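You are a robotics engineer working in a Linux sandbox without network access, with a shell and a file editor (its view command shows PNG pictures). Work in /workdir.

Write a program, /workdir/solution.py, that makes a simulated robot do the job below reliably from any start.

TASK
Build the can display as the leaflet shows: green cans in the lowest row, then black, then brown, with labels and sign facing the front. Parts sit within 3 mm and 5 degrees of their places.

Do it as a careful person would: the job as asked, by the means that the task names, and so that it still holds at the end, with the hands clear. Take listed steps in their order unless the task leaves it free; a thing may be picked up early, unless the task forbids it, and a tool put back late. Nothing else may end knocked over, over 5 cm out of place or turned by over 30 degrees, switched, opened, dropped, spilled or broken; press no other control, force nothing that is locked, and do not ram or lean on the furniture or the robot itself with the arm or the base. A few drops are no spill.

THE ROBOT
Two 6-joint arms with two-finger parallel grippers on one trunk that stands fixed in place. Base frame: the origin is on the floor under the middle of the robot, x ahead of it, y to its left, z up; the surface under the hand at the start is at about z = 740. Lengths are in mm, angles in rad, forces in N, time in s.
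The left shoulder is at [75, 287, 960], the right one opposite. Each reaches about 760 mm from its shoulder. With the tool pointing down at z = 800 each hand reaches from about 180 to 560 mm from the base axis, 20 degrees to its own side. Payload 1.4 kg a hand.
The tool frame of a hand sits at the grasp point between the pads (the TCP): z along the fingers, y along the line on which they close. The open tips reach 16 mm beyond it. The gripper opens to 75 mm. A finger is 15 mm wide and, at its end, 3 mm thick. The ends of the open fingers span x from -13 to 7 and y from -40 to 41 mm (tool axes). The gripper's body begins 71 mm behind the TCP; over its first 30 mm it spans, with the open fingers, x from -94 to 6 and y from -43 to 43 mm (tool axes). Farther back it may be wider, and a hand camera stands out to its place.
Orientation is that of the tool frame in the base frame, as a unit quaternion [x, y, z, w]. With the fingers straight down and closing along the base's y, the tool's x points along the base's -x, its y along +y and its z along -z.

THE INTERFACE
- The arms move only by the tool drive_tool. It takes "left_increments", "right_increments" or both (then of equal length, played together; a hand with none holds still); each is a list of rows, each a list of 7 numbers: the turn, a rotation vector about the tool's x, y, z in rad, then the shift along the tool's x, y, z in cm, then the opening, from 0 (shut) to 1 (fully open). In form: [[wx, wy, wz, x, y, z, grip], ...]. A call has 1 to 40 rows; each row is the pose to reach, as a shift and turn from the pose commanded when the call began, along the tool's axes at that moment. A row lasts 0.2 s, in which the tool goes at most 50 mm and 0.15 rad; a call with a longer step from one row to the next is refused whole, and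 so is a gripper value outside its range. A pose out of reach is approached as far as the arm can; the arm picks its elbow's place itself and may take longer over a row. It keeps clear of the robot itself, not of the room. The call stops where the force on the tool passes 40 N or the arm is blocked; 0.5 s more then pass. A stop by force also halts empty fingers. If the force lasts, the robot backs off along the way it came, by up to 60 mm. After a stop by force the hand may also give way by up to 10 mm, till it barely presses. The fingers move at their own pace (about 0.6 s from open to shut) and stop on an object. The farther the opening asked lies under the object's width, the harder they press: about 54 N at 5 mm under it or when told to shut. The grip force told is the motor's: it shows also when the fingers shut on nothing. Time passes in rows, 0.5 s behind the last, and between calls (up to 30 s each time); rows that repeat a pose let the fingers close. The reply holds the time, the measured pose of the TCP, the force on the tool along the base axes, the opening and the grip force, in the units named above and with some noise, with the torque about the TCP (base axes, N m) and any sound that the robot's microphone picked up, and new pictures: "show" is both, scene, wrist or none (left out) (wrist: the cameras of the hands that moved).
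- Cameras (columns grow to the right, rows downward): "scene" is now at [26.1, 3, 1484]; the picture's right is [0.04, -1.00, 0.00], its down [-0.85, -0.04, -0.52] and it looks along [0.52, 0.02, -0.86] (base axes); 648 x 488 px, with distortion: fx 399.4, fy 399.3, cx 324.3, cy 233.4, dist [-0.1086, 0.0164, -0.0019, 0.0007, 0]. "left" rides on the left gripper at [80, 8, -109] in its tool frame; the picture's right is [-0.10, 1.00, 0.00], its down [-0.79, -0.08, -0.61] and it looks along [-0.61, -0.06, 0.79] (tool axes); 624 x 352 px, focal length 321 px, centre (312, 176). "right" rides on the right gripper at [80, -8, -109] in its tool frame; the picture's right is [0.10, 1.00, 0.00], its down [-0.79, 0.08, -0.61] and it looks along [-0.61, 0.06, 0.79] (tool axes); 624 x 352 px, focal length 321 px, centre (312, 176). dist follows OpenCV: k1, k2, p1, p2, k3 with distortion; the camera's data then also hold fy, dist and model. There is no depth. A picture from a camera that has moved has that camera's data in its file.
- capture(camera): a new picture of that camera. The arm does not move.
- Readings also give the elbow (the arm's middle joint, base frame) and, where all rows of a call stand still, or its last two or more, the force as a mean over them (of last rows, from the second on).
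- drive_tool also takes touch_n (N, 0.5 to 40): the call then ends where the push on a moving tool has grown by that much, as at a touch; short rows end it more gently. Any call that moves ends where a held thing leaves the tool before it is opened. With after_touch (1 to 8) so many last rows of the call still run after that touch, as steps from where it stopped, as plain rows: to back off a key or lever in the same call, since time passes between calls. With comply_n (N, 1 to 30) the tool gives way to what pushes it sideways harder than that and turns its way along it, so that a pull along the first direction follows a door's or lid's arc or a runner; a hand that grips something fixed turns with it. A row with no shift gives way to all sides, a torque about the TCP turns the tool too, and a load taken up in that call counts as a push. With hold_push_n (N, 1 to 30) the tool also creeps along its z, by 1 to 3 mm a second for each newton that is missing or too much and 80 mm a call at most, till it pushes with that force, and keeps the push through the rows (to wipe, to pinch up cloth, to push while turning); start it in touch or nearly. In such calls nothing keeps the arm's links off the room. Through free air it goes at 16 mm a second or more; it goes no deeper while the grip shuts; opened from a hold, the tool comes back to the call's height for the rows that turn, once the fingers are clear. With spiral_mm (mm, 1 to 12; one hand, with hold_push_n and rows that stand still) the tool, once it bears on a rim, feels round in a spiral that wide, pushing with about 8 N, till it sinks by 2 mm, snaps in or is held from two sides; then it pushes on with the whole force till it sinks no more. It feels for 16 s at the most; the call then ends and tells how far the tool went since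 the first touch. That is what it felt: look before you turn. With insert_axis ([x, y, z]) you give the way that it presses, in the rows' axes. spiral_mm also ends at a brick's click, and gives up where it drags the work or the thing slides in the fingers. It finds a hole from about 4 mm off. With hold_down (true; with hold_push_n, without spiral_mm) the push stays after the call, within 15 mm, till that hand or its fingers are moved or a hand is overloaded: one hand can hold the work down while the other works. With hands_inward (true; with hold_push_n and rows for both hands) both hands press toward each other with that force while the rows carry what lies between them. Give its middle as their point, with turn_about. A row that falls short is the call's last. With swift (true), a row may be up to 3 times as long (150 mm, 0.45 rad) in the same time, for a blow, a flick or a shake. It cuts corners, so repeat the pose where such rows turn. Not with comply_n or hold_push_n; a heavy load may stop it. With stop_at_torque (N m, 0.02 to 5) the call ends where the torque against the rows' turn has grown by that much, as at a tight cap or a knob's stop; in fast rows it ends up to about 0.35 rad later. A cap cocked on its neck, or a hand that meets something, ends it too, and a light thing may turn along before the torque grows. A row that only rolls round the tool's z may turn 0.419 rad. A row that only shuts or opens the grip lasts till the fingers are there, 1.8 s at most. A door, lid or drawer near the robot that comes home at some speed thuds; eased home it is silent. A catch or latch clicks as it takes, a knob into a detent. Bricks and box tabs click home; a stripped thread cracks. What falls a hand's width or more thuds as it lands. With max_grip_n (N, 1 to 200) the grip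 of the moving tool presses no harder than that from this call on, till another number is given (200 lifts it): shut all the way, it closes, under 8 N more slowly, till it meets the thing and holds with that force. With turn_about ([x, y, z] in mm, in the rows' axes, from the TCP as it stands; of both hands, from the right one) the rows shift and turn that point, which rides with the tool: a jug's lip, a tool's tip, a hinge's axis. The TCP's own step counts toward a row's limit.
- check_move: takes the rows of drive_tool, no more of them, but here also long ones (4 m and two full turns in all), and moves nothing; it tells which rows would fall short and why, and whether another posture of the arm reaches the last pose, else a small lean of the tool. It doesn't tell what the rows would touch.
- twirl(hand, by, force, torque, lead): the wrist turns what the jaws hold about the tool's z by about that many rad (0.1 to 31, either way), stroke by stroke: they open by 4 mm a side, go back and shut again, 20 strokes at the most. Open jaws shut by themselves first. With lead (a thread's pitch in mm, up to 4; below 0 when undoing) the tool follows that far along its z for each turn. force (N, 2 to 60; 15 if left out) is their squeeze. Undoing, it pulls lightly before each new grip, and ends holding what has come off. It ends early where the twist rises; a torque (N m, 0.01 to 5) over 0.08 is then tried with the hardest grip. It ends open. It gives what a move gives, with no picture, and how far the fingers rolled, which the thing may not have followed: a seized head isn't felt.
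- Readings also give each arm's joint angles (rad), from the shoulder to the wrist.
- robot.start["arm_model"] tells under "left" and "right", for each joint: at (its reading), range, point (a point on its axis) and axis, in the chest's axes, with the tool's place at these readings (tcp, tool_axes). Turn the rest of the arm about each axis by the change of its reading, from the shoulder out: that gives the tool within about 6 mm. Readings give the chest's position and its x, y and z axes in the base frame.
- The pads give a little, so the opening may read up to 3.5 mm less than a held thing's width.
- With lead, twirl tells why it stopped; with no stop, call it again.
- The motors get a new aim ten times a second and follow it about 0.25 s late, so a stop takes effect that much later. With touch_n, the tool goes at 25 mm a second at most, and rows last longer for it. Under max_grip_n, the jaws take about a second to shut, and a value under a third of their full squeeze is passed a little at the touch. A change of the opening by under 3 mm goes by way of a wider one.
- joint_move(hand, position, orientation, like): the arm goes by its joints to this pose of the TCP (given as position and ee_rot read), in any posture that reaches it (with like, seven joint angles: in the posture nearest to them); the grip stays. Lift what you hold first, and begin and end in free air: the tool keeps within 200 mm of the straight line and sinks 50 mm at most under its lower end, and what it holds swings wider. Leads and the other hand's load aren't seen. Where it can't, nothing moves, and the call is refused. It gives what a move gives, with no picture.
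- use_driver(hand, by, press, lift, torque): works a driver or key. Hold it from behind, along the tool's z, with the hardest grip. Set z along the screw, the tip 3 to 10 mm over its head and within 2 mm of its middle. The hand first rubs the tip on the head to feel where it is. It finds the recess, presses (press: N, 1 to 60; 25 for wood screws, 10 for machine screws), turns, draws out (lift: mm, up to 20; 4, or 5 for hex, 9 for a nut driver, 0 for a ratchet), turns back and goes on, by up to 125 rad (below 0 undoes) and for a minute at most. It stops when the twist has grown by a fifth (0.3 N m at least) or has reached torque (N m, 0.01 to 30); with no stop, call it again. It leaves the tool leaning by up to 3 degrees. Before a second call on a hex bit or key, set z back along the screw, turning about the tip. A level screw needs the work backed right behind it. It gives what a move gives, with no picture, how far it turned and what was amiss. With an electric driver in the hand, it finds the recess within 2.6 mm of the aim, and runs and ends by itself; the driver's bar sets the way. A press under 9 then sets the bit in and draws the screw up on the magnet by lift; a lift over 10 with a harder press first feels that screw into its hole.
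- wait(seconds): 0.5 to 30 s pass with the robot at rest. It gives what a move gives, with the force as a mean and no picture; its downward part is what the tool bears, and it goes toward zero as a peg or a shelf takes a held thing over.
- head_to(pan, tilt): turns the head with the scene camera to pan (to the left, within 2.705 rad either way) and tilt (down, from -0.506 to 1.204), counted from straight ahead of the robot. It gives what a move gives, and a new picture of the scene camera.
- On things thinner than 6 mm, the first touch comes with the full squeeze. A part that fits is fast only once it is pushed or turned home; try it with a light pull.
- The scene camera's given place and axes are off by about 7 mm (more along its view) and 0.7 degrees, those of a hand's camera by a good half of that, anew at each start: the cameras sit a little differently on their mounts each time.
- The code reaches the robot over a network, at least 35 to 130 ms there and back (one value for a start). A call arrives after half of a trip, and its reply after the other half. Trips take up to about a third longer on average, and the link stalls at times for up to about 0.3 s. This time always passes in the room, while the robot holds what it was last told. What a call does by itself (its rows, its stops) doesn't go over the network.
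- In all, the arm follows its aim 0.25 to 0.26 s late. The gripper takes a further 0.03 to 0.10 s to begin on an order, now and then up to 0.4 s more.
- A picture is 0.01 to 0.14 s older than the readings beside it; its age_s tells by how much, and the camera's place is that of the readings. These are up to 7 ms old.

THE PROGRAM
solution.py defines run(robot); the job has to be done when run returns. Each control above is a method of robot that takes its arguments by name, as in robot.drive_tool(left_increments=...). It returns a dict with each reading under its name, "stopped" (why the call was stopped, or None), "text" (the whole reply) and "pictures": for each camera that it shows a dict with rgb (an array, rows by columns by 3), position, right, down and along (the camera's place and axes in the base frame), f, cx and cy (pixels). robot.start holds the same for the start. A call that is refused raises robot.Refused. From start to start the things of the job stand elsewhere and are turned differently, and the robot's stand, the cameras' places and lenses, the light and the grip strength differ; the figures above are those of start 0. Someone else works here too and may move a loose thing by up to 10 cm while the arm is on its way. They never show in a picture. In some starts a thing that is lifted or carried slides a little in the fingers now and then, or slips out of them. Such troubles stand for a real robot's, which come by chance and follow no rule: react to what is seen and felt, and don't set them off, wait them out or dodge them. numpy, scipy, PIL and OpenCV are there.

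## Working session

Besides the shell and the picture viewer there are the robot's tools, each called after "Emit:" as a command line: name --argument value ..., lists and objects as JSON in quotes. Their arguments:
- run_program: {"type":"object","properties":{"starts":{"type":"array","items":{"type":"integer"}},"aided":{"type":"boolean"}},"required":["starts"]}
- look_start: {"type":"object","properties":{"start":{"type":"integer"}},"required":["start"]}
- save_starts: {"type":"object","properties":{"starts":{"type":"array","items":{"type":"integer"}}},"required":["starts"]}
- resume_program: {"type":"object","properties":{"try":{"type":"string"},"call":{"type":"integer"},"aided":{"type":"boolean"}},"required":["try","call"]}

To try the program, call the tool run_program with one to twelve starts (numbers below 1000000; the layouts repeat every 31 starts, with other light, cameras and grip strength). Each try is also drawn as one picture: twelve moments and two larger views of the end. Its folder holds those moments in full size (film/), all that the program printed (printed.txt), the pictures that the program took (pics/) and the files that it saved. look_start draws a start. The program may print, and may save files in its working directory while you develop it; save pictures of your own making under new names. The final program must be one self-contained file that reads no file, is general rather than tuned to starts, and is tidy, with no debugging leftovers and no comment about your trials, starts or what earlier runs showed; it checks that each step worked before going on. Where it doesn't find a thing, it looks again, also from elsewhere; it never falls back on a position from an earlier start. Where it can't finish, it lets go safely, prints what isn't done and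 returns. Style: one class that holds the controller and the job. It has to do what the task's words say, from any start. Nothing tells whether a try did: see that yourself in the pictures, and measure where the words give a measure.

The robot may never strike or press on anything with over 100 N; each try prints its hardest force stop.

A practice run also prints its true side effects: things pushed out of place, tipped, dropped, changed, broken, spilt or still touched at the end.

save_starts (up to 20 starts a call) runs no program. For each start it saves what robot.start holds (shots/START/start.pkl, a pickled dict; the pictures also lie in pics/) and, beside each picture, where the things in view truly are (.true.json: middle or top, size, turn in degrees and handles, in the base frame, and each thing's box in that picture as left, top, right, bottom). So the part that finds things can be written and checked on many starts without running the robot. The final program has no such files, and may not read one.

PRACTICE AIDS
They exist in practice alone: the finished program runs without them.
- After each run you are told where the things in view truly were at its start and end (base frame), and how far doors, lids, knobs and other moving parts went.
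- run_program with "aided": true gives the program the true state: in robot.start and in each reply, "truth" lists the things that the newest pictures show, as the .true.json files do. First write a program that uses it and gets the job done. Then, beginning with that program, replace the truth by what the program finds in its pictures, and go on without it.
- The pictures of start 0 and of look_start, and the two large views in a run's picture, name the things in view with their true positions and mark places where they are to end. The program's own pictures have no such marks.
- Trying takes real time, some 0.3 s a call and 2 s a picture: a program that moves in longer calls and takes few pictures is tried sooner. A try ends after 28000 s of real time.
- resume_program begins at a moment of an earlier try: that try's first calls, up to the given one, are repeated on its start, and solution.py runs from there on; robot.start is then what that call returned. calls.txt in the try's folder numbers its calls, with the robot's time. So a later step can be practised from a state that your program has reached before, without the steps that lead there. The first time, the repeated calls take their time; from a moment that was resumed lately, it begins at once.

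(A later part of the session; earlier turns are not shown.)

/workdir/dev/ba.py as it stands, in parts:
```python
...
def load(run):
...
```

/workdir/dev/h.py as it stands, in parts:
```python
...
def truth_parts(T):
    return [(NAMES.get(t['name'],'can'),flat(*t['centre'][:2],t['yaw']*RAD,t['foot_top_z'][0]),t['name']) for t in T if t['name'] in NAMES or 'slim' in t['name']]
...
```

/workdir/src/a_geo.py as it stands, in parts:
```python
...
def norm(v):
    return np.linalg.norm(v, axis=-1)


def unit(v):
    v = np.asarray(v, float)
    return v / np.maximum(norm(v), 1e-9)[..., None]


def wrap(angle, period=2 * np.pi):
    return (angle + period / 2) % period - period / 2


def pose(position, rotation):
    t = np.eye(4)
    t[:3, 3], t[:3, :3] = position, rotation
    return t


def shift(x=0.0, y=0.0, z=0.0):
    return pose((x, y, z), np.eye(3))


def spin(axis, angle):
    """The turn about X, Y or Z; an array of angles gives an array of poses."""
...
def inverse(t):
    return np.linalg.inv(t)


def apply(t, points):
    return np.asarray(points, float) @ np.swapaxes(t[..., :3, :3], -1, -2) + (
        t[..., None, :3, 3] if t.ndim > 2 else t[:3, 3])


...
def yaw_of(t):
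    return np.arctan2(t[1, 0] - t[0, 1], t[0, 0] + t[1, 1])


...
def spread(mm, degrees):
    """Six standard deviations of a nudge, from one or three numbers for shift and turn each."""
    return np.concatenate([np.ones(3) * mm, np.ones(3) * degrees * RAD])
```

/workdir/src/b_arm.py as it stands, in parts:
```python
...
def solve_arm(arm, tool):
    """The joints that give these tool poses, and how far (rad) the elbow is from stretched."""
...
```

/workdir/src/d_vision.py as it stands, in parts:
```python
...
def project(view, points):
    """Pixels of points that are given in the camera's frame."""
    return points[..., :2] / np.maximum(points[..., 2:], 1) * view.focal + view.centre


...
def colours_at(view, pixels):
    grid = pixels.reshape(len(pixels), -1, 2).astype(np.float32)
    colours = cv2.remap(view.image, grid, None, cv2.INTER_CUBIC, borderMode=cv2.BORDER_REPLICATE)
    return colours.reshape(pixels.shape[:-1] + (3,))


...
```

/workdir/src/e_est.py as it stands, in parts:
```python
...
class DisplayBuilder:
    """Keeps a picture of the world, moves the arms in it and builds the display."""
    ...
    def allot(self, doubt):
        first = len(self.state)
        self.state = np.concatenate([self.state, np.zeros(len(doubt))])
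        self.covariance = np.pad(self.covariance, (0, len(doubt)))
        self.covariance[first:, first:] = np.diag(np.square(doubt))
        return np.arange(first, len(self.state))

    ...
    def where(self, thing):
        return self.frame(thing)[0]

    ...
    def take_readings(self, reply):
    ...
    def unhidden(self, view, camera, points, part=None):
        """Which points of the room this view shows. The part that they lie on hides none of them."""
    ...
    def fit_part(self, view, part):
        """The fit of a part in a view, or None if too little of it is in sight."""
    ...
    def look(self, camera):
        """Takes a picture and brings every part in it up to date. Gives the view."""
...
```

```bash
cd /workdir && ls -la dev/im pics shots | head -60; time python3 dev/r1.py 011_start0 011_start2 011_start3 011_start5 011_start8 011_start9 011_start12 011_start17 011_start19 011_start21 011_start24 011_start28 2>&1 | cut -c1-260
```

```text
dev/im:
total 22808
drwxr-xr-x 2 agent agent   4096 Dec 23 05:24 .
drwxr-xr-x 3 agent agent   4096 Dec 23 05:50 ..
-rw-r--r-- 1 agent agent 297243 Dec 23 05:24 000_left.png
-rw-r--r-- 1 agent agent 325515 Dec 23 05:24 000_right.png
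-rw-r--r-- 1 agent agent 453747 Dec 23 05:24 000_scene.png
-rw-r--r-- 1 agent agent 453820 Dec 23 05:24 001_scene.png
-rw-r--r-- 1 agent agent 308519 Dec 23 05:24 003_left.png
-rw-r--r-- 1 agent agent 303092 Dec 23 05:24 005_left.png
-rw-r--r-- 1 agent agent 310866 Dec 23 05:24 007_left.png
-rw-r--r-- 1 agent agent 310777 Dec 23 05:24 009_left.png
-rw-r--r-- 1 agent agent 316589 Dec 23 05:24 011_left.png
-rw-r--r-- 1 agent agent 334201 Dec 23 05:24 013_left.png
-rw-r--r-- 1 agent agent 299329 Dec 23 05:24 015_left.png
-rw-r--r-- 1 agent agent 315930 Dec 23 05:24 017_left.png
-rw-r--r-- 1 agent agent 304504 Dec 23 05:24 019_left.png
-rw-r--r-- 1 agent agent 317727 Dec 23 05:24 021_left.png
-rw-r--r-- 1 agent agent 338512 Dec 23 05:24 023_left.png
-rw-r--r-- 1 agent agent 358065 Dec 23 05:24 025_left.png
-rw-r--r-- 1 agent agent 300818 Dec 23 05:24 027_left.png
-rw-r--r-- 1 agent agent 322394 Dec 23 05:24 029_left.png
-rw-r--r-- 1 agent agent 302178 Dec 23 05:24 031_left.png
-rw-r--r-- 1 agent agent 322392 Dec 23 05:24 033_left.png
-rw-r--r-- 1 agent agent 336478 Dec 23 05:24 035_left.png
-rw-r--r-- 1 agent agent 298567 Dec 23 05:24 037_left.png
-rw-r--r-- 1 agent agent 319542 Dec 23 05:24 039_left.png
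-rw-r--r-- 1 agent agent 312691 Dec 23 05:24 041_left.png
-rw-r--r-- 1 agent agent 306196 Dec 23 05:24 043_left.png
-rw-r--r-- 1 agent agent 339234 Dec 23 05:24 045_left.png
-rw-r--r-- 1 agent agent 324358 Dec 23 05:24 047_left.png
-rw-r--r-- 1 agent agent 290551 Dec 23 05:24 049_left.png
-rw-r--r-- 1 agent agent 318643 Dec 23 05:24 051_left.png
-rw-r--r-- 1 agent agent 353079 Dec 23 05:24 053_left.png
-rw-r--r-- 1 agent agent 310795 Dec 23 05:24 055_left.png
-rw-r--r-- 1 agent agent 317371 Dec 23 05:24 057_left.png
-rw-r--r-- 1 agent agent 310925 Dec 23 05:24 060_left.png
-rw-r--r-- 1 agent agent 331443 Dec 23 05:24 062_left.png
-rw-r--r-- 1 agent agent 294386 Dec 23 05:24 064_left.png
-rw-r--r-- 1 agent agent 271262 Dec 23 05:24 066_left.png
-rw-r--r-- 1 agent agent 283354 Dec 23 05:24 068_left.png
-rw-r--r-- 1 agent agent 297081 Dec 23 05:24 070_left.png
-rw-r--r-- 1 agent agent 341808 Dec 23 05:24 073_right.png
-rw-r--r-- 1 agent agent 343034 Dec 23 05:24 075_right.png
-rw-r--r-- 1 agent agent 335820 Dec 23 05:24 077_right.png
-rw-r--r-- 1 agent agent 336010 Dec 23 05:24 079_right.png
-rw-r--r-- 1 agent agent 320977 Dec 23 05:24 083_right.png
-rw-r--r-- 1 agent agent 330652 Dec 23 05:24 087_right.png
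-rw-r--r-- 1 agent agent 334522 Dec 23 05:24 091_right.png
-rw-r--r-- 1 agent agent 295934 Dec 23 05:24 095_right.png
-rw-r--r-- 1 agent agent 342781 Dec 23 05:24 099_right.png
-rw-r--r-- 1 agent agent 324250 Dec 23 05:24 103_right.png
-rw-r--r-- 1 agent agent 313406 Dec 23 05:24 107_right.png
-rw-r--r-- 1 agent agent 294228 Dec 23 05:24 111_right.png
-rw-r--r-- 1 agent agent 302692 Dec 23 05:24 115_right.png
-rw-r--r-- 1 agent agent 282795 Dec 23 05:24 119_right.png
-rw-r--r-- 1 agent agent 331335 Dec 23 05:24 123_right.png
-rw-r--r-- 1 agent agent 296611 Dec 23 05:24 127_right.png
-rw-r--r-- 1 agent agent 320180 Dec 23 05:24 131_right.png
-rw-r--r-- 1 agent agent 306214 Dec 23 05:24 135_right.png
011_start0 15 7.6s [0.87, 0.89, 0.86, 0.77, 0.72, 0.68, 0.74, 0.9, 0.78, 0.72, 0.64, 0.74, 0.63, 0.56, 0.52] 
 ba0(-3,-12,-1) lo1(-1,-10,-1) lo2(-1,-12,-0) sh3(-2,-14,-0) si4(-3,-13,-0) si5(-3,-12,-0) si6(-5,-13,-0) ca7(-5,-15,0) ca8(-4,-16,0) ca9(-2,-16,0) ca10(-4,-14,0) ca11(-4,-16,0) ca12(-3,-14,0) ca13(-5,-15,0) ca14(-2,-13,0)
END ba0(-6,-12,1) lo1(-11,-13,1) lo2(-12,-11,1) sh3(-12,-9,1) si4(-1,-13,1) si5(-3,-13,1) si6(-1,-13,1) ca7(3,-18,0) ca8(4,-17,0) ca9(3,-11,0) ca10(1,-16,0) ca11(3,-14,0) ca12(2,-13,0) ca13(0,-11,0) ca14(-1,-9,0)
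[-16.36 -16.35  -6.13   1.41  -0.33   0.8 ] [-41.67  15.45 -40.11  22.41 -46.04  19.14] [-2.49 -0.84  3.87 -0.18  0.31  0.44]
[ -2.39 -17.   -29.19   1.04  -0.01   0.98] [  50.92  -12.64 -115.88   86.71   62.48   24.44] [ 0.42 -4.28  3.82 -0.28 -0.19 -0.66]
011_start2 15 7.8s [0.91, 0.7, 0.71, 0.78, 0.66, 0.66, 0.67, 0.88, 0.79, 0.78, 0.78, 0.71, 0.71, 0.73, 0.47] 
 ba0(-4,-4,0) lo1(-6,-5,0) lo2(-6,-5,0) sh3(-7,-5,1) si4(-2,-4,0) si5(-2,-4,0) si6(-2,-5,0) ca7(-0,-8,0) ca8(-2,-6,0) ca9(-0,-6,0) ca10(2,-6,0) ca11(-0,-7,0) ca12(1,-5,0) ca13(2,-6,0) ca14(4,-9,0)
END ba0(-7,-2,0) lo1(-10,-3,1) lo2(-10,-1,0) sh3(-10,0,1) si4(-4,-1,0) si5(-5,-1,0) si6(-4,-2,0) ca7(-2,-5,0) ca8(-3,-4,0) ca9(-2,-4,0) ca10(-1,-1,0) ca11(-2,-4,0) ca12(-2,-1,0) ca13(-1,-3,0) ca14(-2,-1,0)
[-16.36   1.37 -10.55   0.29  -0.17   0.16] [ -8.25  -5.95 -46.76  11.56 -50.78 -29.98] [-1.02 -7.21  7.44  0.1   0.05  0.33]
[  3.2   -5.99 -21.55   0.31  -1.08   0.25] [ 12.93   6.45 -81.11  99.82  -6.9   19.03] [ 4.4   3.57  0.03  0.11  0.12 -0.34]
011_start3 15 8.1s [0.92, 0.71, 0.72, 0.78, 0.77, 0.67, 0.79, 0.9, 0.77, 0.74, 0.79, 0.75, 0.73, 0.65, 0.55] 
 ba0(5,4,0) lo1(7,3,-0) lo2(7,5,-1) sh3(6,2,-0) si4(4,4,-1) si5(4,4,-0) si6(3,4,-1) ca7(3,4,0) ca8(3,4,0) ca9(3,5,0) ca10(4,2,0) ca11(4,3,0) ca12(2,2,0) ca13(4,4,0) ca14(5,3,0)
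END ba0(5,6,1) lo1(1,6,1) lo2(1,5,0) sh3(4,9,1) si4(6,6,1) si5(7,6,1) si6(8,6,1) ca7(11,3,0) ca8(10,5,0) ca9(9,5,0) ca10(11,8,0) ca11(11,7,0) ca12(8,9,0) ca13(10,7,0) ca14(10,8,0)
[-4.76 -0.97  6.09  0.27 -0.24  0.48] [-24.81  24.34   5.16 -25.63  -8.72 -54.59] [-3.05 -4.31 -3.11  0.11 -0.05  0.24]
[23.27  1.75 -5.17  0.73 -1.77  0.66] [ 34.12  17.17  -1.27  46.55  43.41 -35.43] [-1.77 -1.66 -2.15  0.05  0.02 -0.21]
011_start5 15 7.4s [0.88, 0.68, 0.69, 0.73, 0.74, 0.71, 0.87, 0.83, 0.78, 0.68, 0.78, 0.8, 0.68, 0.61, 0.69] 
 ba0(0,3,0) lo1(-2,0,0) lo2(-2,2,1) sh3(-2,3,0) si4(1,2,-0) si5(1,2,-0) si6(2,2,0) ca7(5,2,0) ca8(5,4,0) ca9(5,2,0) ca10(3,2,0) ca11(4,2,0) ca12(5,3,0) ca13(4,3,0) ca14(1,5,0)
END ba0(7,14,1) lo1(0,9,1) lo2(0,12,2) sh3(-0,15,1) si4(14,11,1) si5(13,11,1) si6(12,11,1) ca7(20,6,0) ca8(21,14,0) ca9(20,8,0) ca10(16,7,0) ca11(18,9,0) ca12(20,12,0) ca13(21,10,0) ca14(16,15,0)
[ 6.82  0.21 21.44 -0.78  0.45  0.37] [-19.22  25.95  68.51 -42.74  37.68 -22.  ] [ 1.51 -5.43  2.16 -0.07  0.01 -0.06]
[24.58 -1.39 -9.43 -0.11 -1.89  0.99] [51.41  1.94  1.03 56.6  42.74  0.4 ] [ 0.1  -1.14  2.37  0.31 -0.09 -0.17]
011_start8 15 8.0s [0.86, 0.65, 0.69, 0.72, 0.75, 0.68, 0.57, 0.85, 0.82, 0.86, 0.79, 0.69, 0.69, 0.64, 0.44] 
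 ba0(3,6,1) lo1(-1,4,1) lo2(-1,6,0) sh3(1,8,1) si4(5,5,0) si5(5,5,1) si6(7,3,2) ca7(7,3,0) ca8(9,3,0) ca9(8,3,0) ca10(9,6,0) ca11(8,2,0) ca12(10,4,0) ca13(9,5,0) ca14(8,6,0)
END ba0(0,10,1) lo1(-5,6,1) lo2(-5,9,1) sh3(-4,14,1) si4(4,10,1) si5(5,10,1) si6(9,6,2) ca7(9,5,0) ca8(11,7,0) ca9(9,7,0) ca10(11,12,0) ca11(11,5,0) ca12(12,10,0) ca13(10,9,0) ca14(8,13,0)
[-18.65   0.09  -1.94   0.29  -0.94   0.13] [ -6.48   3.76  -8.03 -52.8   14.18 -61.08] [ 6.71  0.64 -7.08 -0.24  0.18 -0.11]
[ 26.75   6.6  -29.5    0.87  -0.99   0.55] [ 28.72   6.95 -94.24 162.73  27.07 -11.38] [-0.09  1.83  1.81  0.19 -0.04 -0.07]
011_start9 15 8.6s [0.88, 0.84, 0.79, 0.75, 0.75, 0.72, 0.82, 0.82, 0.81, 0.76, 0.62, 0.76, 0.69, 0.65, 0.74] 
 ba0(-4,9,1) lo1(-7,5,1) lo2(-7,8,1) sh3(-6,11,1) si4(-1,9,0) si5(-1,9,0) si6(-1,9,0) ca7(2,8,0) ca8(1,7,0) ca9(2,7,0) ca10(3,8,0) ca11(3,10,0) ca12(3,12,0) ca13(1,11,0) ca14(3,10,0)
END ba0(-15,15,1) lo1(-18,12,1) lo2(-19,13,1) sh3(-18,17,1) si4(-12,13,0) si5(-12,13,0) si6(-11,13,0) ca7(-8,11,0) ca8(-10,12,0) ca9(-10,11,0) ca10(-8,12,0) ca11(-8,15,0) ca12(-8,17,0) ca13(-10,16,0) ca14(-9,15,0)
[ 3.17 13.67 16.06 -0.88 -0.63 -0.59] [ 30.57  -9.22  91.77 -31.84  17.47  21.39] [-1.46 -4.81  3.54 -0.05  0.23  0.66]
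[  0.21   1.86 -34.8    0.75  -0.66   0.69] [  35.56   15.01 -135.92  155.18   -1.57   33.25] [-3.14 -1.07  5.78 -0.18 -0.35 -0.57]
011_start12 15 6.9s [0.87, 0.87, 0.87, 0.71, 0.79, 0.74, 0.8, 0.9, 0.84, 0.79, 0.8, 0.71, 0.71, 0.71, 0.66] 
 ba0(-5,6,-0) lo1(-5,6,-0) lo2(-4,7,-0) sh3(-4,7,0) si4(-3,5,0) si5(-4,5,0) si6(-4,4,0) ca7(-3,4,0) ca8(-3,4,0) ca9(-3,5,0) ca10(-3,5,0) ca11(-2,4,0) ca12(-4,4,0) ca13(-3,4,0) ca14(-5,6,0)
END ba0(-3,4,-0) lo1(-3,4,-0) lo2(-3,5,-0) sh3(-3,5,0) si4(-2,4,0) si5(-3,4,0) si6(-3,4,0) ca7(-2,2,0) ca8(-2,3,0) ca9(-1,3,0) ca10(-1,3,0) ca11(-0,2,0) ca12(-2,3,0) ca13(-0,3,0) ca14(-2,4,0)
[-7.22  4.22  1.08  0.1  -0.97  0.15] [ -7.83  13.47   4.13 -21.65 -15.61 -22.38] [-0.77  0.53 -0.91  0.15  0.    0.23]
[ 2.79 10.38  5.88  0.02 -0.46  0.04] [  1.91  10.38  12.74   5.28  30.94 -85.74] [ 1.88  2.77  5.75  0.22  0.13 -0.23]
011_start17 15 7.1s [0.9, 0.9, 0.7, 0.68, 0.72, 0.74, 0.65, 0.87, 0.8, 0.72, 0.77, 0.81, 0.67, 0.72, 0.73] 
 ba0(-0,7,1) lo1(-1,5,0) lo2(-4,6,0) sh3(-3,7,0) si4(1,6,-0) si5(1,7,-0) si6(1,5,-1) ca7(3,5,0) ca8(2,5,0) ca9(3,5,0) ca10(1,6,0) ca11(4,5,0) ca12(1,7,0) ca13(4,5,0) ca14(3,7,0)
END ba0(11,-0,-0) lo1(10,2,-1) lo2(14,3,-1) sh3(13,-0,-1) si4(7,-0,-1) si5(9,1,-1) si6(7,-1,-1) ca7(5,0,0) ca8(6,1,0) ca9(6,-0,0) ca10(7,2,0) ca11(7,-2,0) ca12(7,-2,0) ca13(6,-4,0) ca14(7,-0,0)
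[ 6.91  5.04  0.42  0.26 -0.83 -0.14] [  7.43   8.98  -1.91 -25.93  -4.93 -39.71] [-2.56 -1.66  9.19  0.33 -0.22 -0.1 ]
[-2.83  5.6  24.18 -0.74  0.05 -0.52] [-26.99  11.2   57.84 -84.42 -14.71   2.  ] [-2.05  0.75  1.65 -0.11  0.03 -0.23]
011_start19 14 8.7s [0.86, 0.87, 0.82, 0.78, 0.72, 0.66, 0.64, 0.88, 0.81, 0.72, 0.67, 0.69, 0.67, 0.59] 
 ba0(4,-4,-1) lo1(6,-3,-0) lo2(5,-6,-1) sh3(6,-4,-1) si4(3,-5,-0) si5(3,-5,-0) si6(3,-6,-0) ca7(2,-5,0) ca8(2,-5,0) ca9(2,-6,0) ca10(3,-5,0) ca11(2,-7,0) ca12(2,-7,0) ca13(2,-7,0)
011_start19 14 0.2s [0.86, 0.87, 0.82, 0.78, 0.72, 0.66, 0.64, 0.88, 0.81, 0.72, 0.67, 0.69, 0.67, 0.59] 
 ba0(3,-3,-1) lo1(5,-2,-0) lo2(4,-5,-0) sh3(5,-4,-1) si4(2,-5,-0) si5(3,-5,-0) si6(2,-5,-0) ca7(1,-6,0) ca8(3,-5,0) ca9(2,-6,0) ca10(3,-6,0) ca11(2,-6,0) ca12(2,-6,0) ca13(2,-7,0)
011_start19 14 0.2s [0.86, 0.87, 0.82, 0.78, 0.72, 0.66, 0.64, 0.88, 0.81, 0.72, 0.67, 0.69, 0.67, 0.59] 
 ba0(7,-4,-1) lo1(9,-2,-1) lo2(7,-5,-1) sh3(8,-4,-1) si4(6,-5,-1) si5(6,-5,-0) si6(6,-5,-0) ca7(5,-6,0) ca8(6,-5,0) ca9(5,-6,0) ca10(6,-6,0) ca11(5,-6,0) ca12(5,-6,0) ca13(5,-7,0)
011_start19 14 0.2s [0.86, 0.87, 0.82, 0.78, 0.72, 0.66, 0.64, 0.88, 0.81, 0.72, 0.67, 0.69, 0.67, 0.59] 
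 ba0(8,-2,-0) lo1(8,-2,-0) lo2(7,-2,-0) sh3(7,-2,-0) si4(8,-4,-0) si5(9,-4,0) si6(9,-4,0) ca7(9,-5,0) ca8(10,-5,0) ca9(10,-5,0) ca10(10,-5,0) ca11(9,-4,0) ca12(8,-3,0) ca13(10,-4,0)
011_start19 14 0.2s [0.86, 0.87, 0.82, 0.78, 0.72, 0.66, 0.64, 0.88, 0.81, 0.72, 0.67, 0.69, 0.67, 0.59] 
 ba0(9,-1,-0) lo1(7,-1,0) lo2(8,-1,0) sh3(7,-0,0) si4(10,-3,0) si5(11,-3,0) si6(11,-4,1) ca7(12,-5,0) ca8(13,-4,0) ca9(13,-4,0) ca10(13,-5,0) ca11(12,-2,0) ca12(10,-1,0) ca13(13,-3,0)
011_start19 15 0.2s [0.86, 0.87, 0.82, 0.78, 0.72, 0.66, 0.64, 0.88, 0.81, 0.72, 0.67, 0.69, 0.67, 0.59, 0.56] 
 ba0(9,-2,-0) lo1(8,-2,0) lo2(8,-2,-0) sh3(7,-1,-0) si4(9,-4,-0) si5(10,-3,0) si6(11,-4,0) ca7(11,-5,0) ca8(11,-4,0) ca9(12,-4,0) ca10(12,-5,0) ca11(12,-3,0) ca12(10,-1,0) ca13(12,-4,0) ca14(10,-1,0)
END ba0(9,-1,-0) lo1(8,-1,0) lo2(8,-2,0) sh3(7,-1,-0) si4(9,-3,0) si5(10,-3,0) si6(10,-4,1) ca7(11,-5,0) ca8(11,-4,0) ca9(12,-4,0) ca10(11,-4,0) ca11(12,-3,0) ca12(10,-2,0) ca13(12,-3,0) ca14(11,-2,0)
[ -2.19 -11.05   3.58  -0.15   0.41   0.36] [-18.77  19.45 -15.78  -6.05  36.15 -42.08] [ 0.28  0.36 -4.87  0.2   0.14  0.18]
[11.33 -2.57 -0.65 -0.08 -0.48  0.11] [  5.87   6.78 -11.24  12.95  10.86 -30.26] [-1.72 -3.06  5.74  0.25 -0.   -0.28]
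011_start21 15 8.1s [0.92, 0.86, 0.7, 0.69, 0.77, 0.83, 0.85, 0.84, 0.84, 0.77, 0.77, 0.7, 0.82, 0.71, 0.72] 
 ba0(4,1,-0) lo1(4,3,-0) lo2(5,1,-1) sh3(6,-1,-1) si4(2,1,-1) si5(2,1,-1) si6(2,1,-1) ca7(1,2,0) ca8(0,-1,0) ca9(0,0,0) ca10(2,-1,0) ca11(3,2,0) ca12(2,-1,0) ca13(1,1,0) ca14(3,-0,0)
END ba0(-7,9,1) lo1(-9,7,1) lo2(-10,7,0) sh3(-11,9,0) si4(-4,8,0) si5(-5,8,0) si6(-3,8,0) ca7(-3,5,0) ca8(-3,10,0) ca9(-1,5,0) ca10(1,6,0) ca11(-4,6,0) ca12(-0,9,0) ca13(-2,6,0) ca14(-2,8,0)
[ 1.68  0.06 -2.96  0.26 -1.16  0.22] [-11.46  12.71  -0.06  35.33   7.18 -62.96] [-3.67  2.3  -2.97 -0.45  0.11  0.49]
[ 13.06  -1.16 -21.19   0.67  -2.3    1.14] [ 59.01  10.96 -58.42  76.36  57.63  44.76] [-2.14  0.18  1.93 -0.45 -0.3  -0.35]
011_start24 15 7.9s [0.9, 0.88, 0.87, 0.84, 0.7, 0.72, 0.67, 0.87, 0.81, 0.79, 0.72, 0.81, 0.75, 0.78, 0.73] 
 ba0(-6,-10,1) lo1(-10,-9,1) lo2(-11,-11,1) sh3(-11,-8,1) si4(-2,-11,1) si5(-2,-11,1) si6(-0,-12,1) ca7(3,-15,0) ca8(3,-12,0) ca9(0,-12,0) ca10(0,-14,0) ca11(2,-10,0) ca12(3,-11,0) ca13(-2,-6,0) ca14(3,-8,0)
END ba0(4,-14,-0) lo1(7,-13,-1) lo2(6,-12,-0) sh3(6,-14,-0) si4(3,-14,0) si5(3,-14,0) si6(2,-14,0) ca7(1,-16,0) ca8(2,-16,0) ca9(2,-15,0) ca10(1,-15,0) ca11(4,-17,0) ca12(2,-19,0) ca13(3,-16,0) ca14(3,-17,0)
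[ -1.62 -13.07   9.31   0.07  -0.3   -0.07] [  3.85   7.12  26.98 -62.12  -3.48 -92.39] [ 1.95 -7.62  2.48 -0.13  0.13  0.12]
[-13.77   2.53  13.42   0.05  -0.21  -0.93] [-48.07   4.76  20.85 -50.81  10.7  -71.36] [-0.27  0.54  2.69 -0.06  0.12 -0.18]
011_start28 15 8.3s [0.87, 0.9, 0.77, 0.81, 0.67, 0.77, 0.6, 0.76, 0.74, 0.75, 0.64, 0.75, 0.72, 0.54, 0.63] 
 ba0(-1,4,-0) lo1(-1,6,-1) lo2(-0,5,-1) sh3(1,3,-0) si4(-2,3,-0) si5(-2,4,-0) si6(-33,5,-0) ca7(-3,3,0) ca8(-2,1,0) ca9(-3,4,0) ca10(-2,3,0) ca11(-2,3,0) ca12(-4,1,0) ca13(-1,4,0) ca14(-2,2,0)
END ba0(-7,16,2) lo1(-11,11,1) lo2(-15,13,1) sh3(-15,18,2) si4(-1,13,2) si5(-2,13,2) si6(-21,13,2) ca7(6,8,0) ca8(6,18,0) ca9(2,9,0) ca10(6,12,0) ca11(3,11,0) ca12(3,18,0) ca13(3,15,0) ca14(6,16,0)
[-16.29   4.41  22.12  -0.21  -0.01   0.33] [-17.23  15.77  70.72 -88.    24.03  36.22] [ 3.75 -5.29 -2.74  0.37  0.17  0.13]
[28.14 -7.91 -7.04  0.55 -1.89  0.7 ] [ 36.07  19.53 -11.12  89.71 -24.07  88.29] [-1.55 -0.96  4.87 -0.08 -0.18 -0.47]
real	2m12.545s
user	2m46.091s
sys	0m3.150s
```

```bash
cd /workdir && cat dev/maps.py; ls shots | head -40; python3 dev/maps.py; python3 -c "
import cv2; print(cv2.imread('dev/a.png').shape)"
```

```text
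import json,glob,cv2,numpy as np,collections,pickle
names=collections.Counter(); ims=[]; ALL={}
for s in range(31):
    T={}
    for f in glob.glob(f'shots/{s}/pics/*.true.json'):
        for t in json.load(open(f))['things']: T[t['name'],tuple(t['centre'])]=t
    ALL[s]=list(T.values())
    im=np.full((300,470,3),255,np.uint8); P=lambda x,y:(int((600-y)*.36),int((900-x)*.36))
    for t in T.values():
        names[t['name']]+=1; c=t['centre']; a=np.radians(t['yaw']); R=np.array([[np.cos(a),-np.sin(a)],[np.sin(a),np.cos(a)]]); h=np.array(t['size'][:2])/2
        col=(0,0,0) if any(k in t['name'] for k in('shelf','side','sign','base','rest')) else (0,0,255)
        if 'slim' in t['name']:
            col=(0,160,0) if 'corn' in t['name'] else (0,0,0) if 'hot' in t['name'] else (0,90,170)
            cv2.circle(im,P(*c[:2]),9,col,1); cv2.line(im,P(*c[:2]),P(*(c[:2]+R@[0,-36])),col,1); continue
        q=[P(*(c[:2]+R@(h*k))) for k in((-1,-1),(1,-1),(1,1),(-1,1))]; cv2.polylines(im,[np.array(q)],True,col,1)
        if 'base' in t['name']: cv2.line(im,q[0],q[1],(0,180,0),3)
    for y in(300,-300): cv2.circle(im,P(60,y),int(510*.36),(255,200,200),1)
    cv2.putText(im,str(s),(5,20),0,.7,(0,0,0),2); cv2.rectangle(im,(0,0),(469,299),(128,128,128)); ims.append(im)
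ims.append(ims[0]*0)
cv2.imwrite('dev/a.png',np.vstack([np.hstack(ims[i:i+4]) for i in range(0,16,4)]));cv2.imwrite('dev/b.png',np.vstack([np.hstack(ims[i:i+4]) for i in range(16,32,4)]))
print(names); pickle.dump(ALL,open('dev/layouts.pkl','wb'))
0
1
10
11
12
13
14
15
16
17
18
19
2
20
21
22
23
24
25
26
27
28
29
3
30
4
5
6
7
8
9
Counter({'slim sweet corn tuna can': 93, 'slim hot pepper tuna can': 93, 'stepped side': 62, 'three-well shelf': 62, 'slim sweet pepper tuna can': 62, 'display base': 31, 'two-well shelf': 31, 'header sign': 31, 'tuna fillet tin': 21, 'panel rest': 10})
(1200, 1880, 3)
```

View /workdir/dev/a.png

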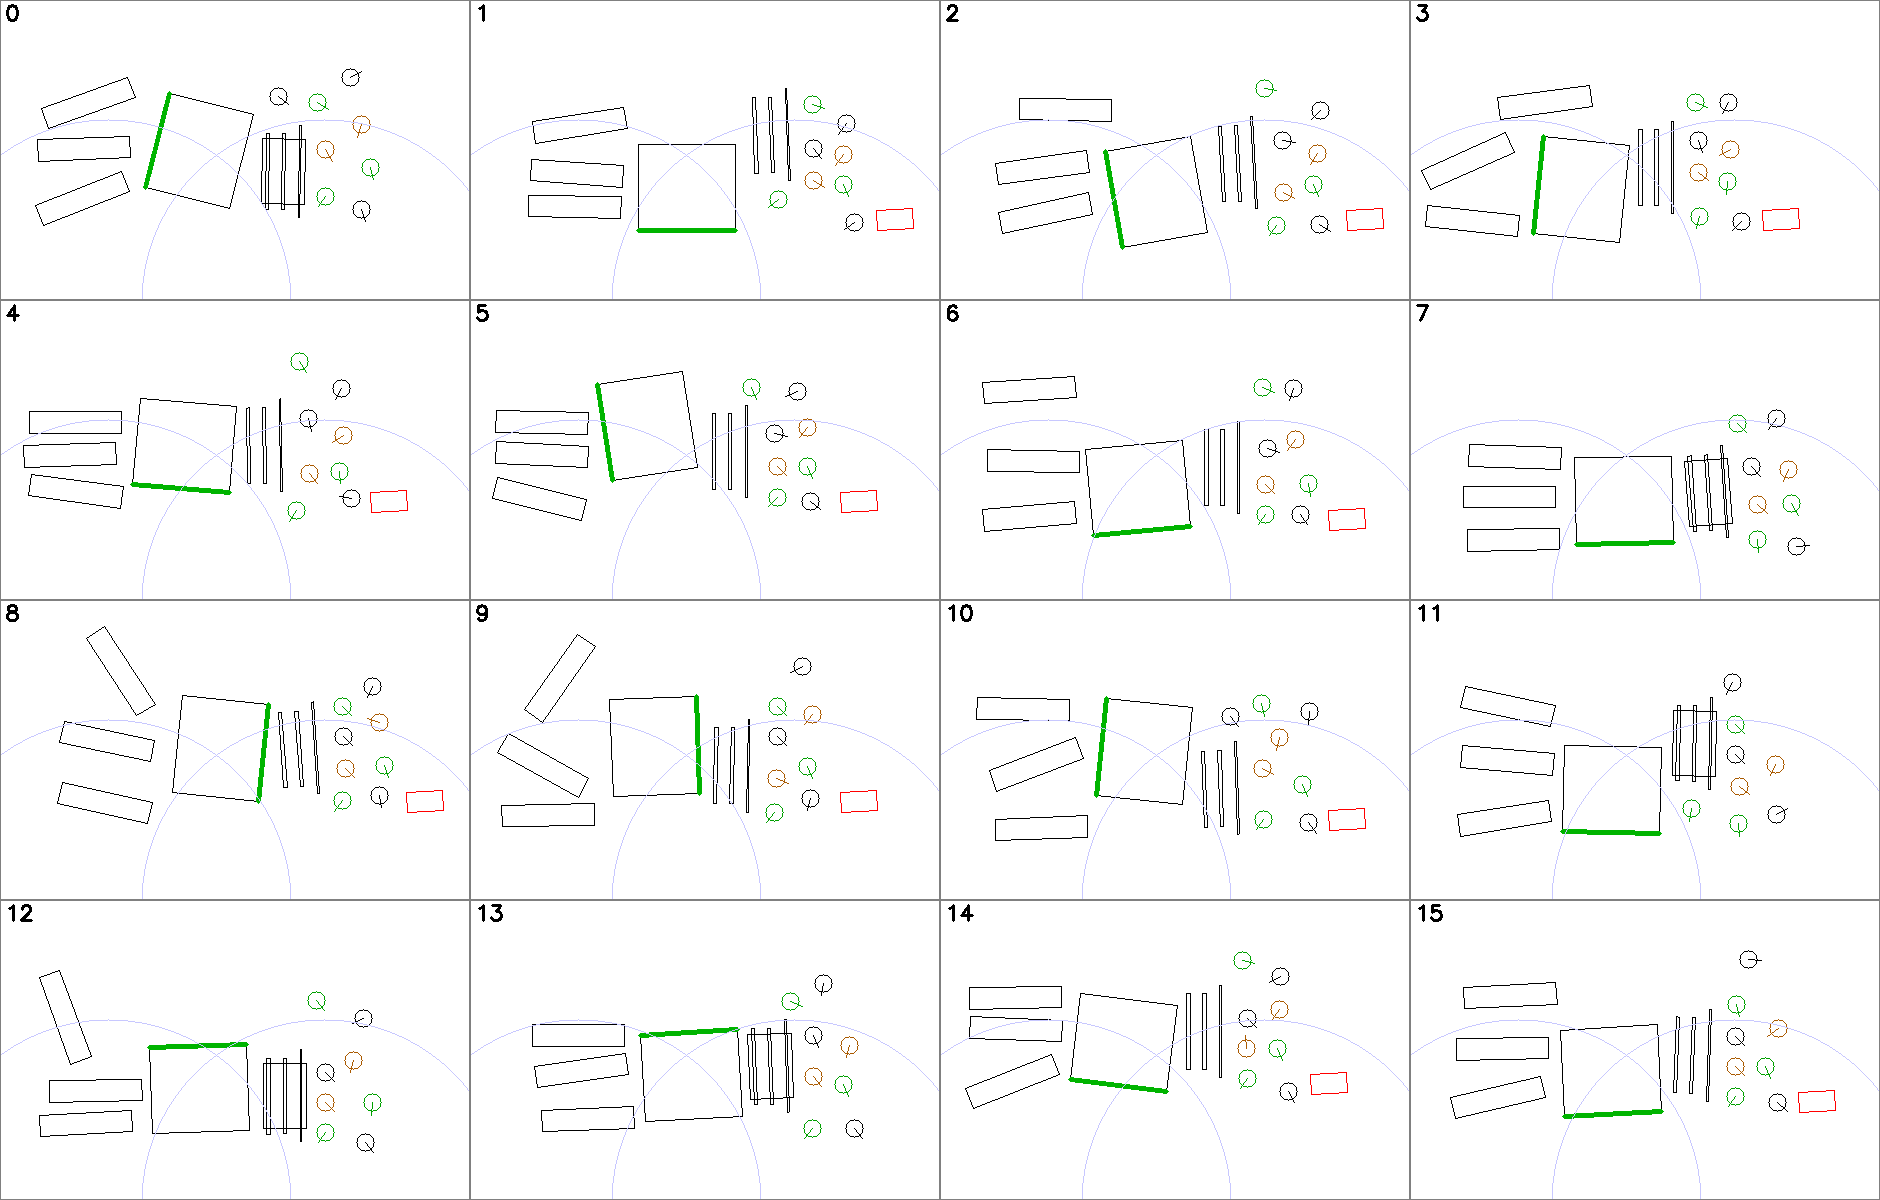

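View /workdir/dev/b.png

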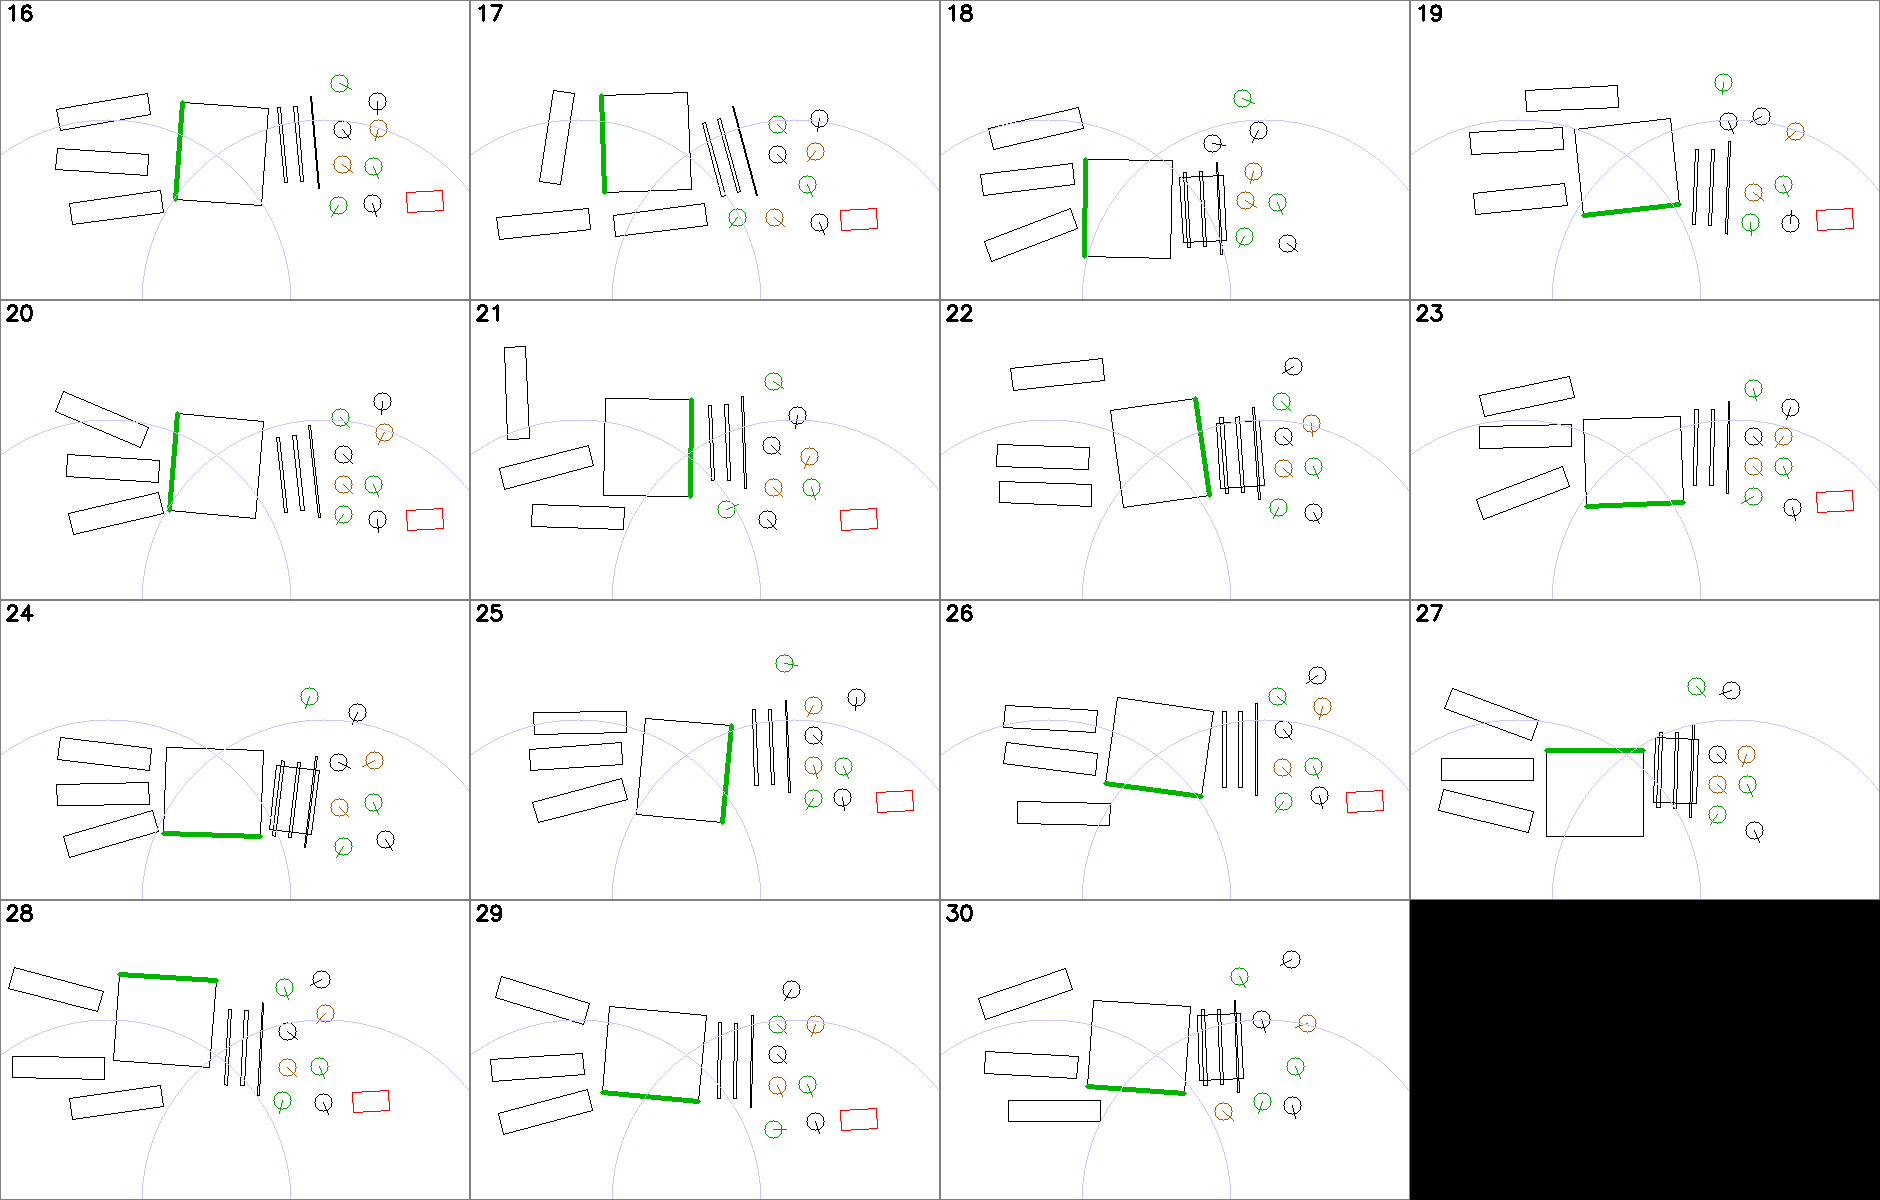

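```bash
cd /workdir && cat > dev/lab.py <<'E'
exec(open('/workdir/dev/h.py').read())
class Fake:
    def capture(s,camera): return s.r
ALL=pickle.load(open('dev/layouts.pkl','rb')); out=[]
th=np.arange(360)*RAD; zs=np.arange(54,1,-.5)
for run in sys.argv[1:]:
    L=pickle.load(open(f'runs/{run}/log.pkl','rb')); R=Fake(); R.start=L[0]['r']; b=DisplayBuilder(R); T=ALL[int(run.split('start')[1])%31]
    TP=truth_parts(T)
    for k,t,n in TP:
        b.parts.append(Record(number=len(b.parts),shape=SHAPES[k],parent=None,pose=t,lost=False,slot=b.allot(spread((.4,.4,.2),(.03,.03,.3))),name=n))
    for e in L[1:]:
        if not e['r'].get('pictures') or 'left_position' in e['r']: 
            b.take_readings(e['r'])
        if not e['r'].get('pictures') or e['h'] not in e['r']['pictures']: continue
        for h in b.hands:
            h.command=pose(*e['cmd'][h.name]); h.aim=solve_arm(h.arm,shift(*-h.arm.root)@h.command)[0]
        R.r=e['r']; cam={'scene':b.head,'left':b.left,'right':b.right}[e['h']]
        v=b.look(cam); C=b.where(v)
        for i in v.seen:
            p=b.parts[i]
            if not p.shape.round: continue
            f=b.fit_part(v,p)
            if not f: continue
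            t=C@f.seen; t=t@spin(Z,wrap(yaw_of(TP[i][1])-yaw_of(t)))
            nrm=np.c_[np.cos(th+np.pi/2),np.sin(th+np.pi/2),0*th]
            pts=nrm[None]*26.2+zs[:,None,None]*EZ; W=apply(t,pts.reshape(-1,3))
            rays=C[:3,3]-W; cosi=(unit(rays).reshape(pts.shape)*(nrm@t[:3,:3].T)).sum(-1)
            ok=b.unhidden(v,C,W,p).reshape(cosi.shape)&(cosi>.2)
            col=colours_at(v,project(v,apply(inverse(C),W)).reshape(len(zs),360,2))
            out.append((run,p.name,e['h'],norm(rays).mean(),col.astype(np.float16),(ok*cosi).astype(np.float16)))
    print(run,len(out),flush=True)
pickle.dump(out,open('dev/lab_%s.pkl'%sys.argv[1],'wb'))
E
(python3 dev/lab.py 007_start15 011_start0 011_start2 011_start3 011_start5 011_start8 011_start9 &  python3 dev/lab.py 007_start46 011_start12 011_start17 011_start19 011_start21 011_start24 011_start28; wait) 2>&1 | tail -20
cat > dev/lab2.py <<'E'
import pickle,glob,numpy as np,cv2
O=sum([pickle.load(open(f,'rb')) for f in glob.glob('dev/lab_*.pkl')],[]); ims=[]
for n in sorted({o[1] for o in O}):
    S=0;W=0
    for r,m,h,d,c,w in O:
        if m==n and h!='scene':
            w=(w.astype(float)*200/d)**6; S=S+c*w[...,None]; W=W+w
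    im=S/(W[...,None]+1e-9); ims.append(cv2.resize(np.clip(im*1.3,0,255).astype(np.uint8)[:,:,::-1],None,fx=4,fy=4,interpolation=cv2.INTER_CUBIC)); print(n)
cv2.imwrite('dev/a.png',np.vstack(ims))
E
python3 dev/lab2.py
```

```text
007_start46 129
011_start12 161
007_start15 232
011_start17 207
011_start0 275
011_start19 241
011_start2 308
011_start21 286
011_start3 356
011_start24 320
011_start5 392
011_start8 417
011_start28 359
011_start9 456
slim hot pepper tuna can
slim sweet corn tuna can
slim sweet pepper tuna can
```

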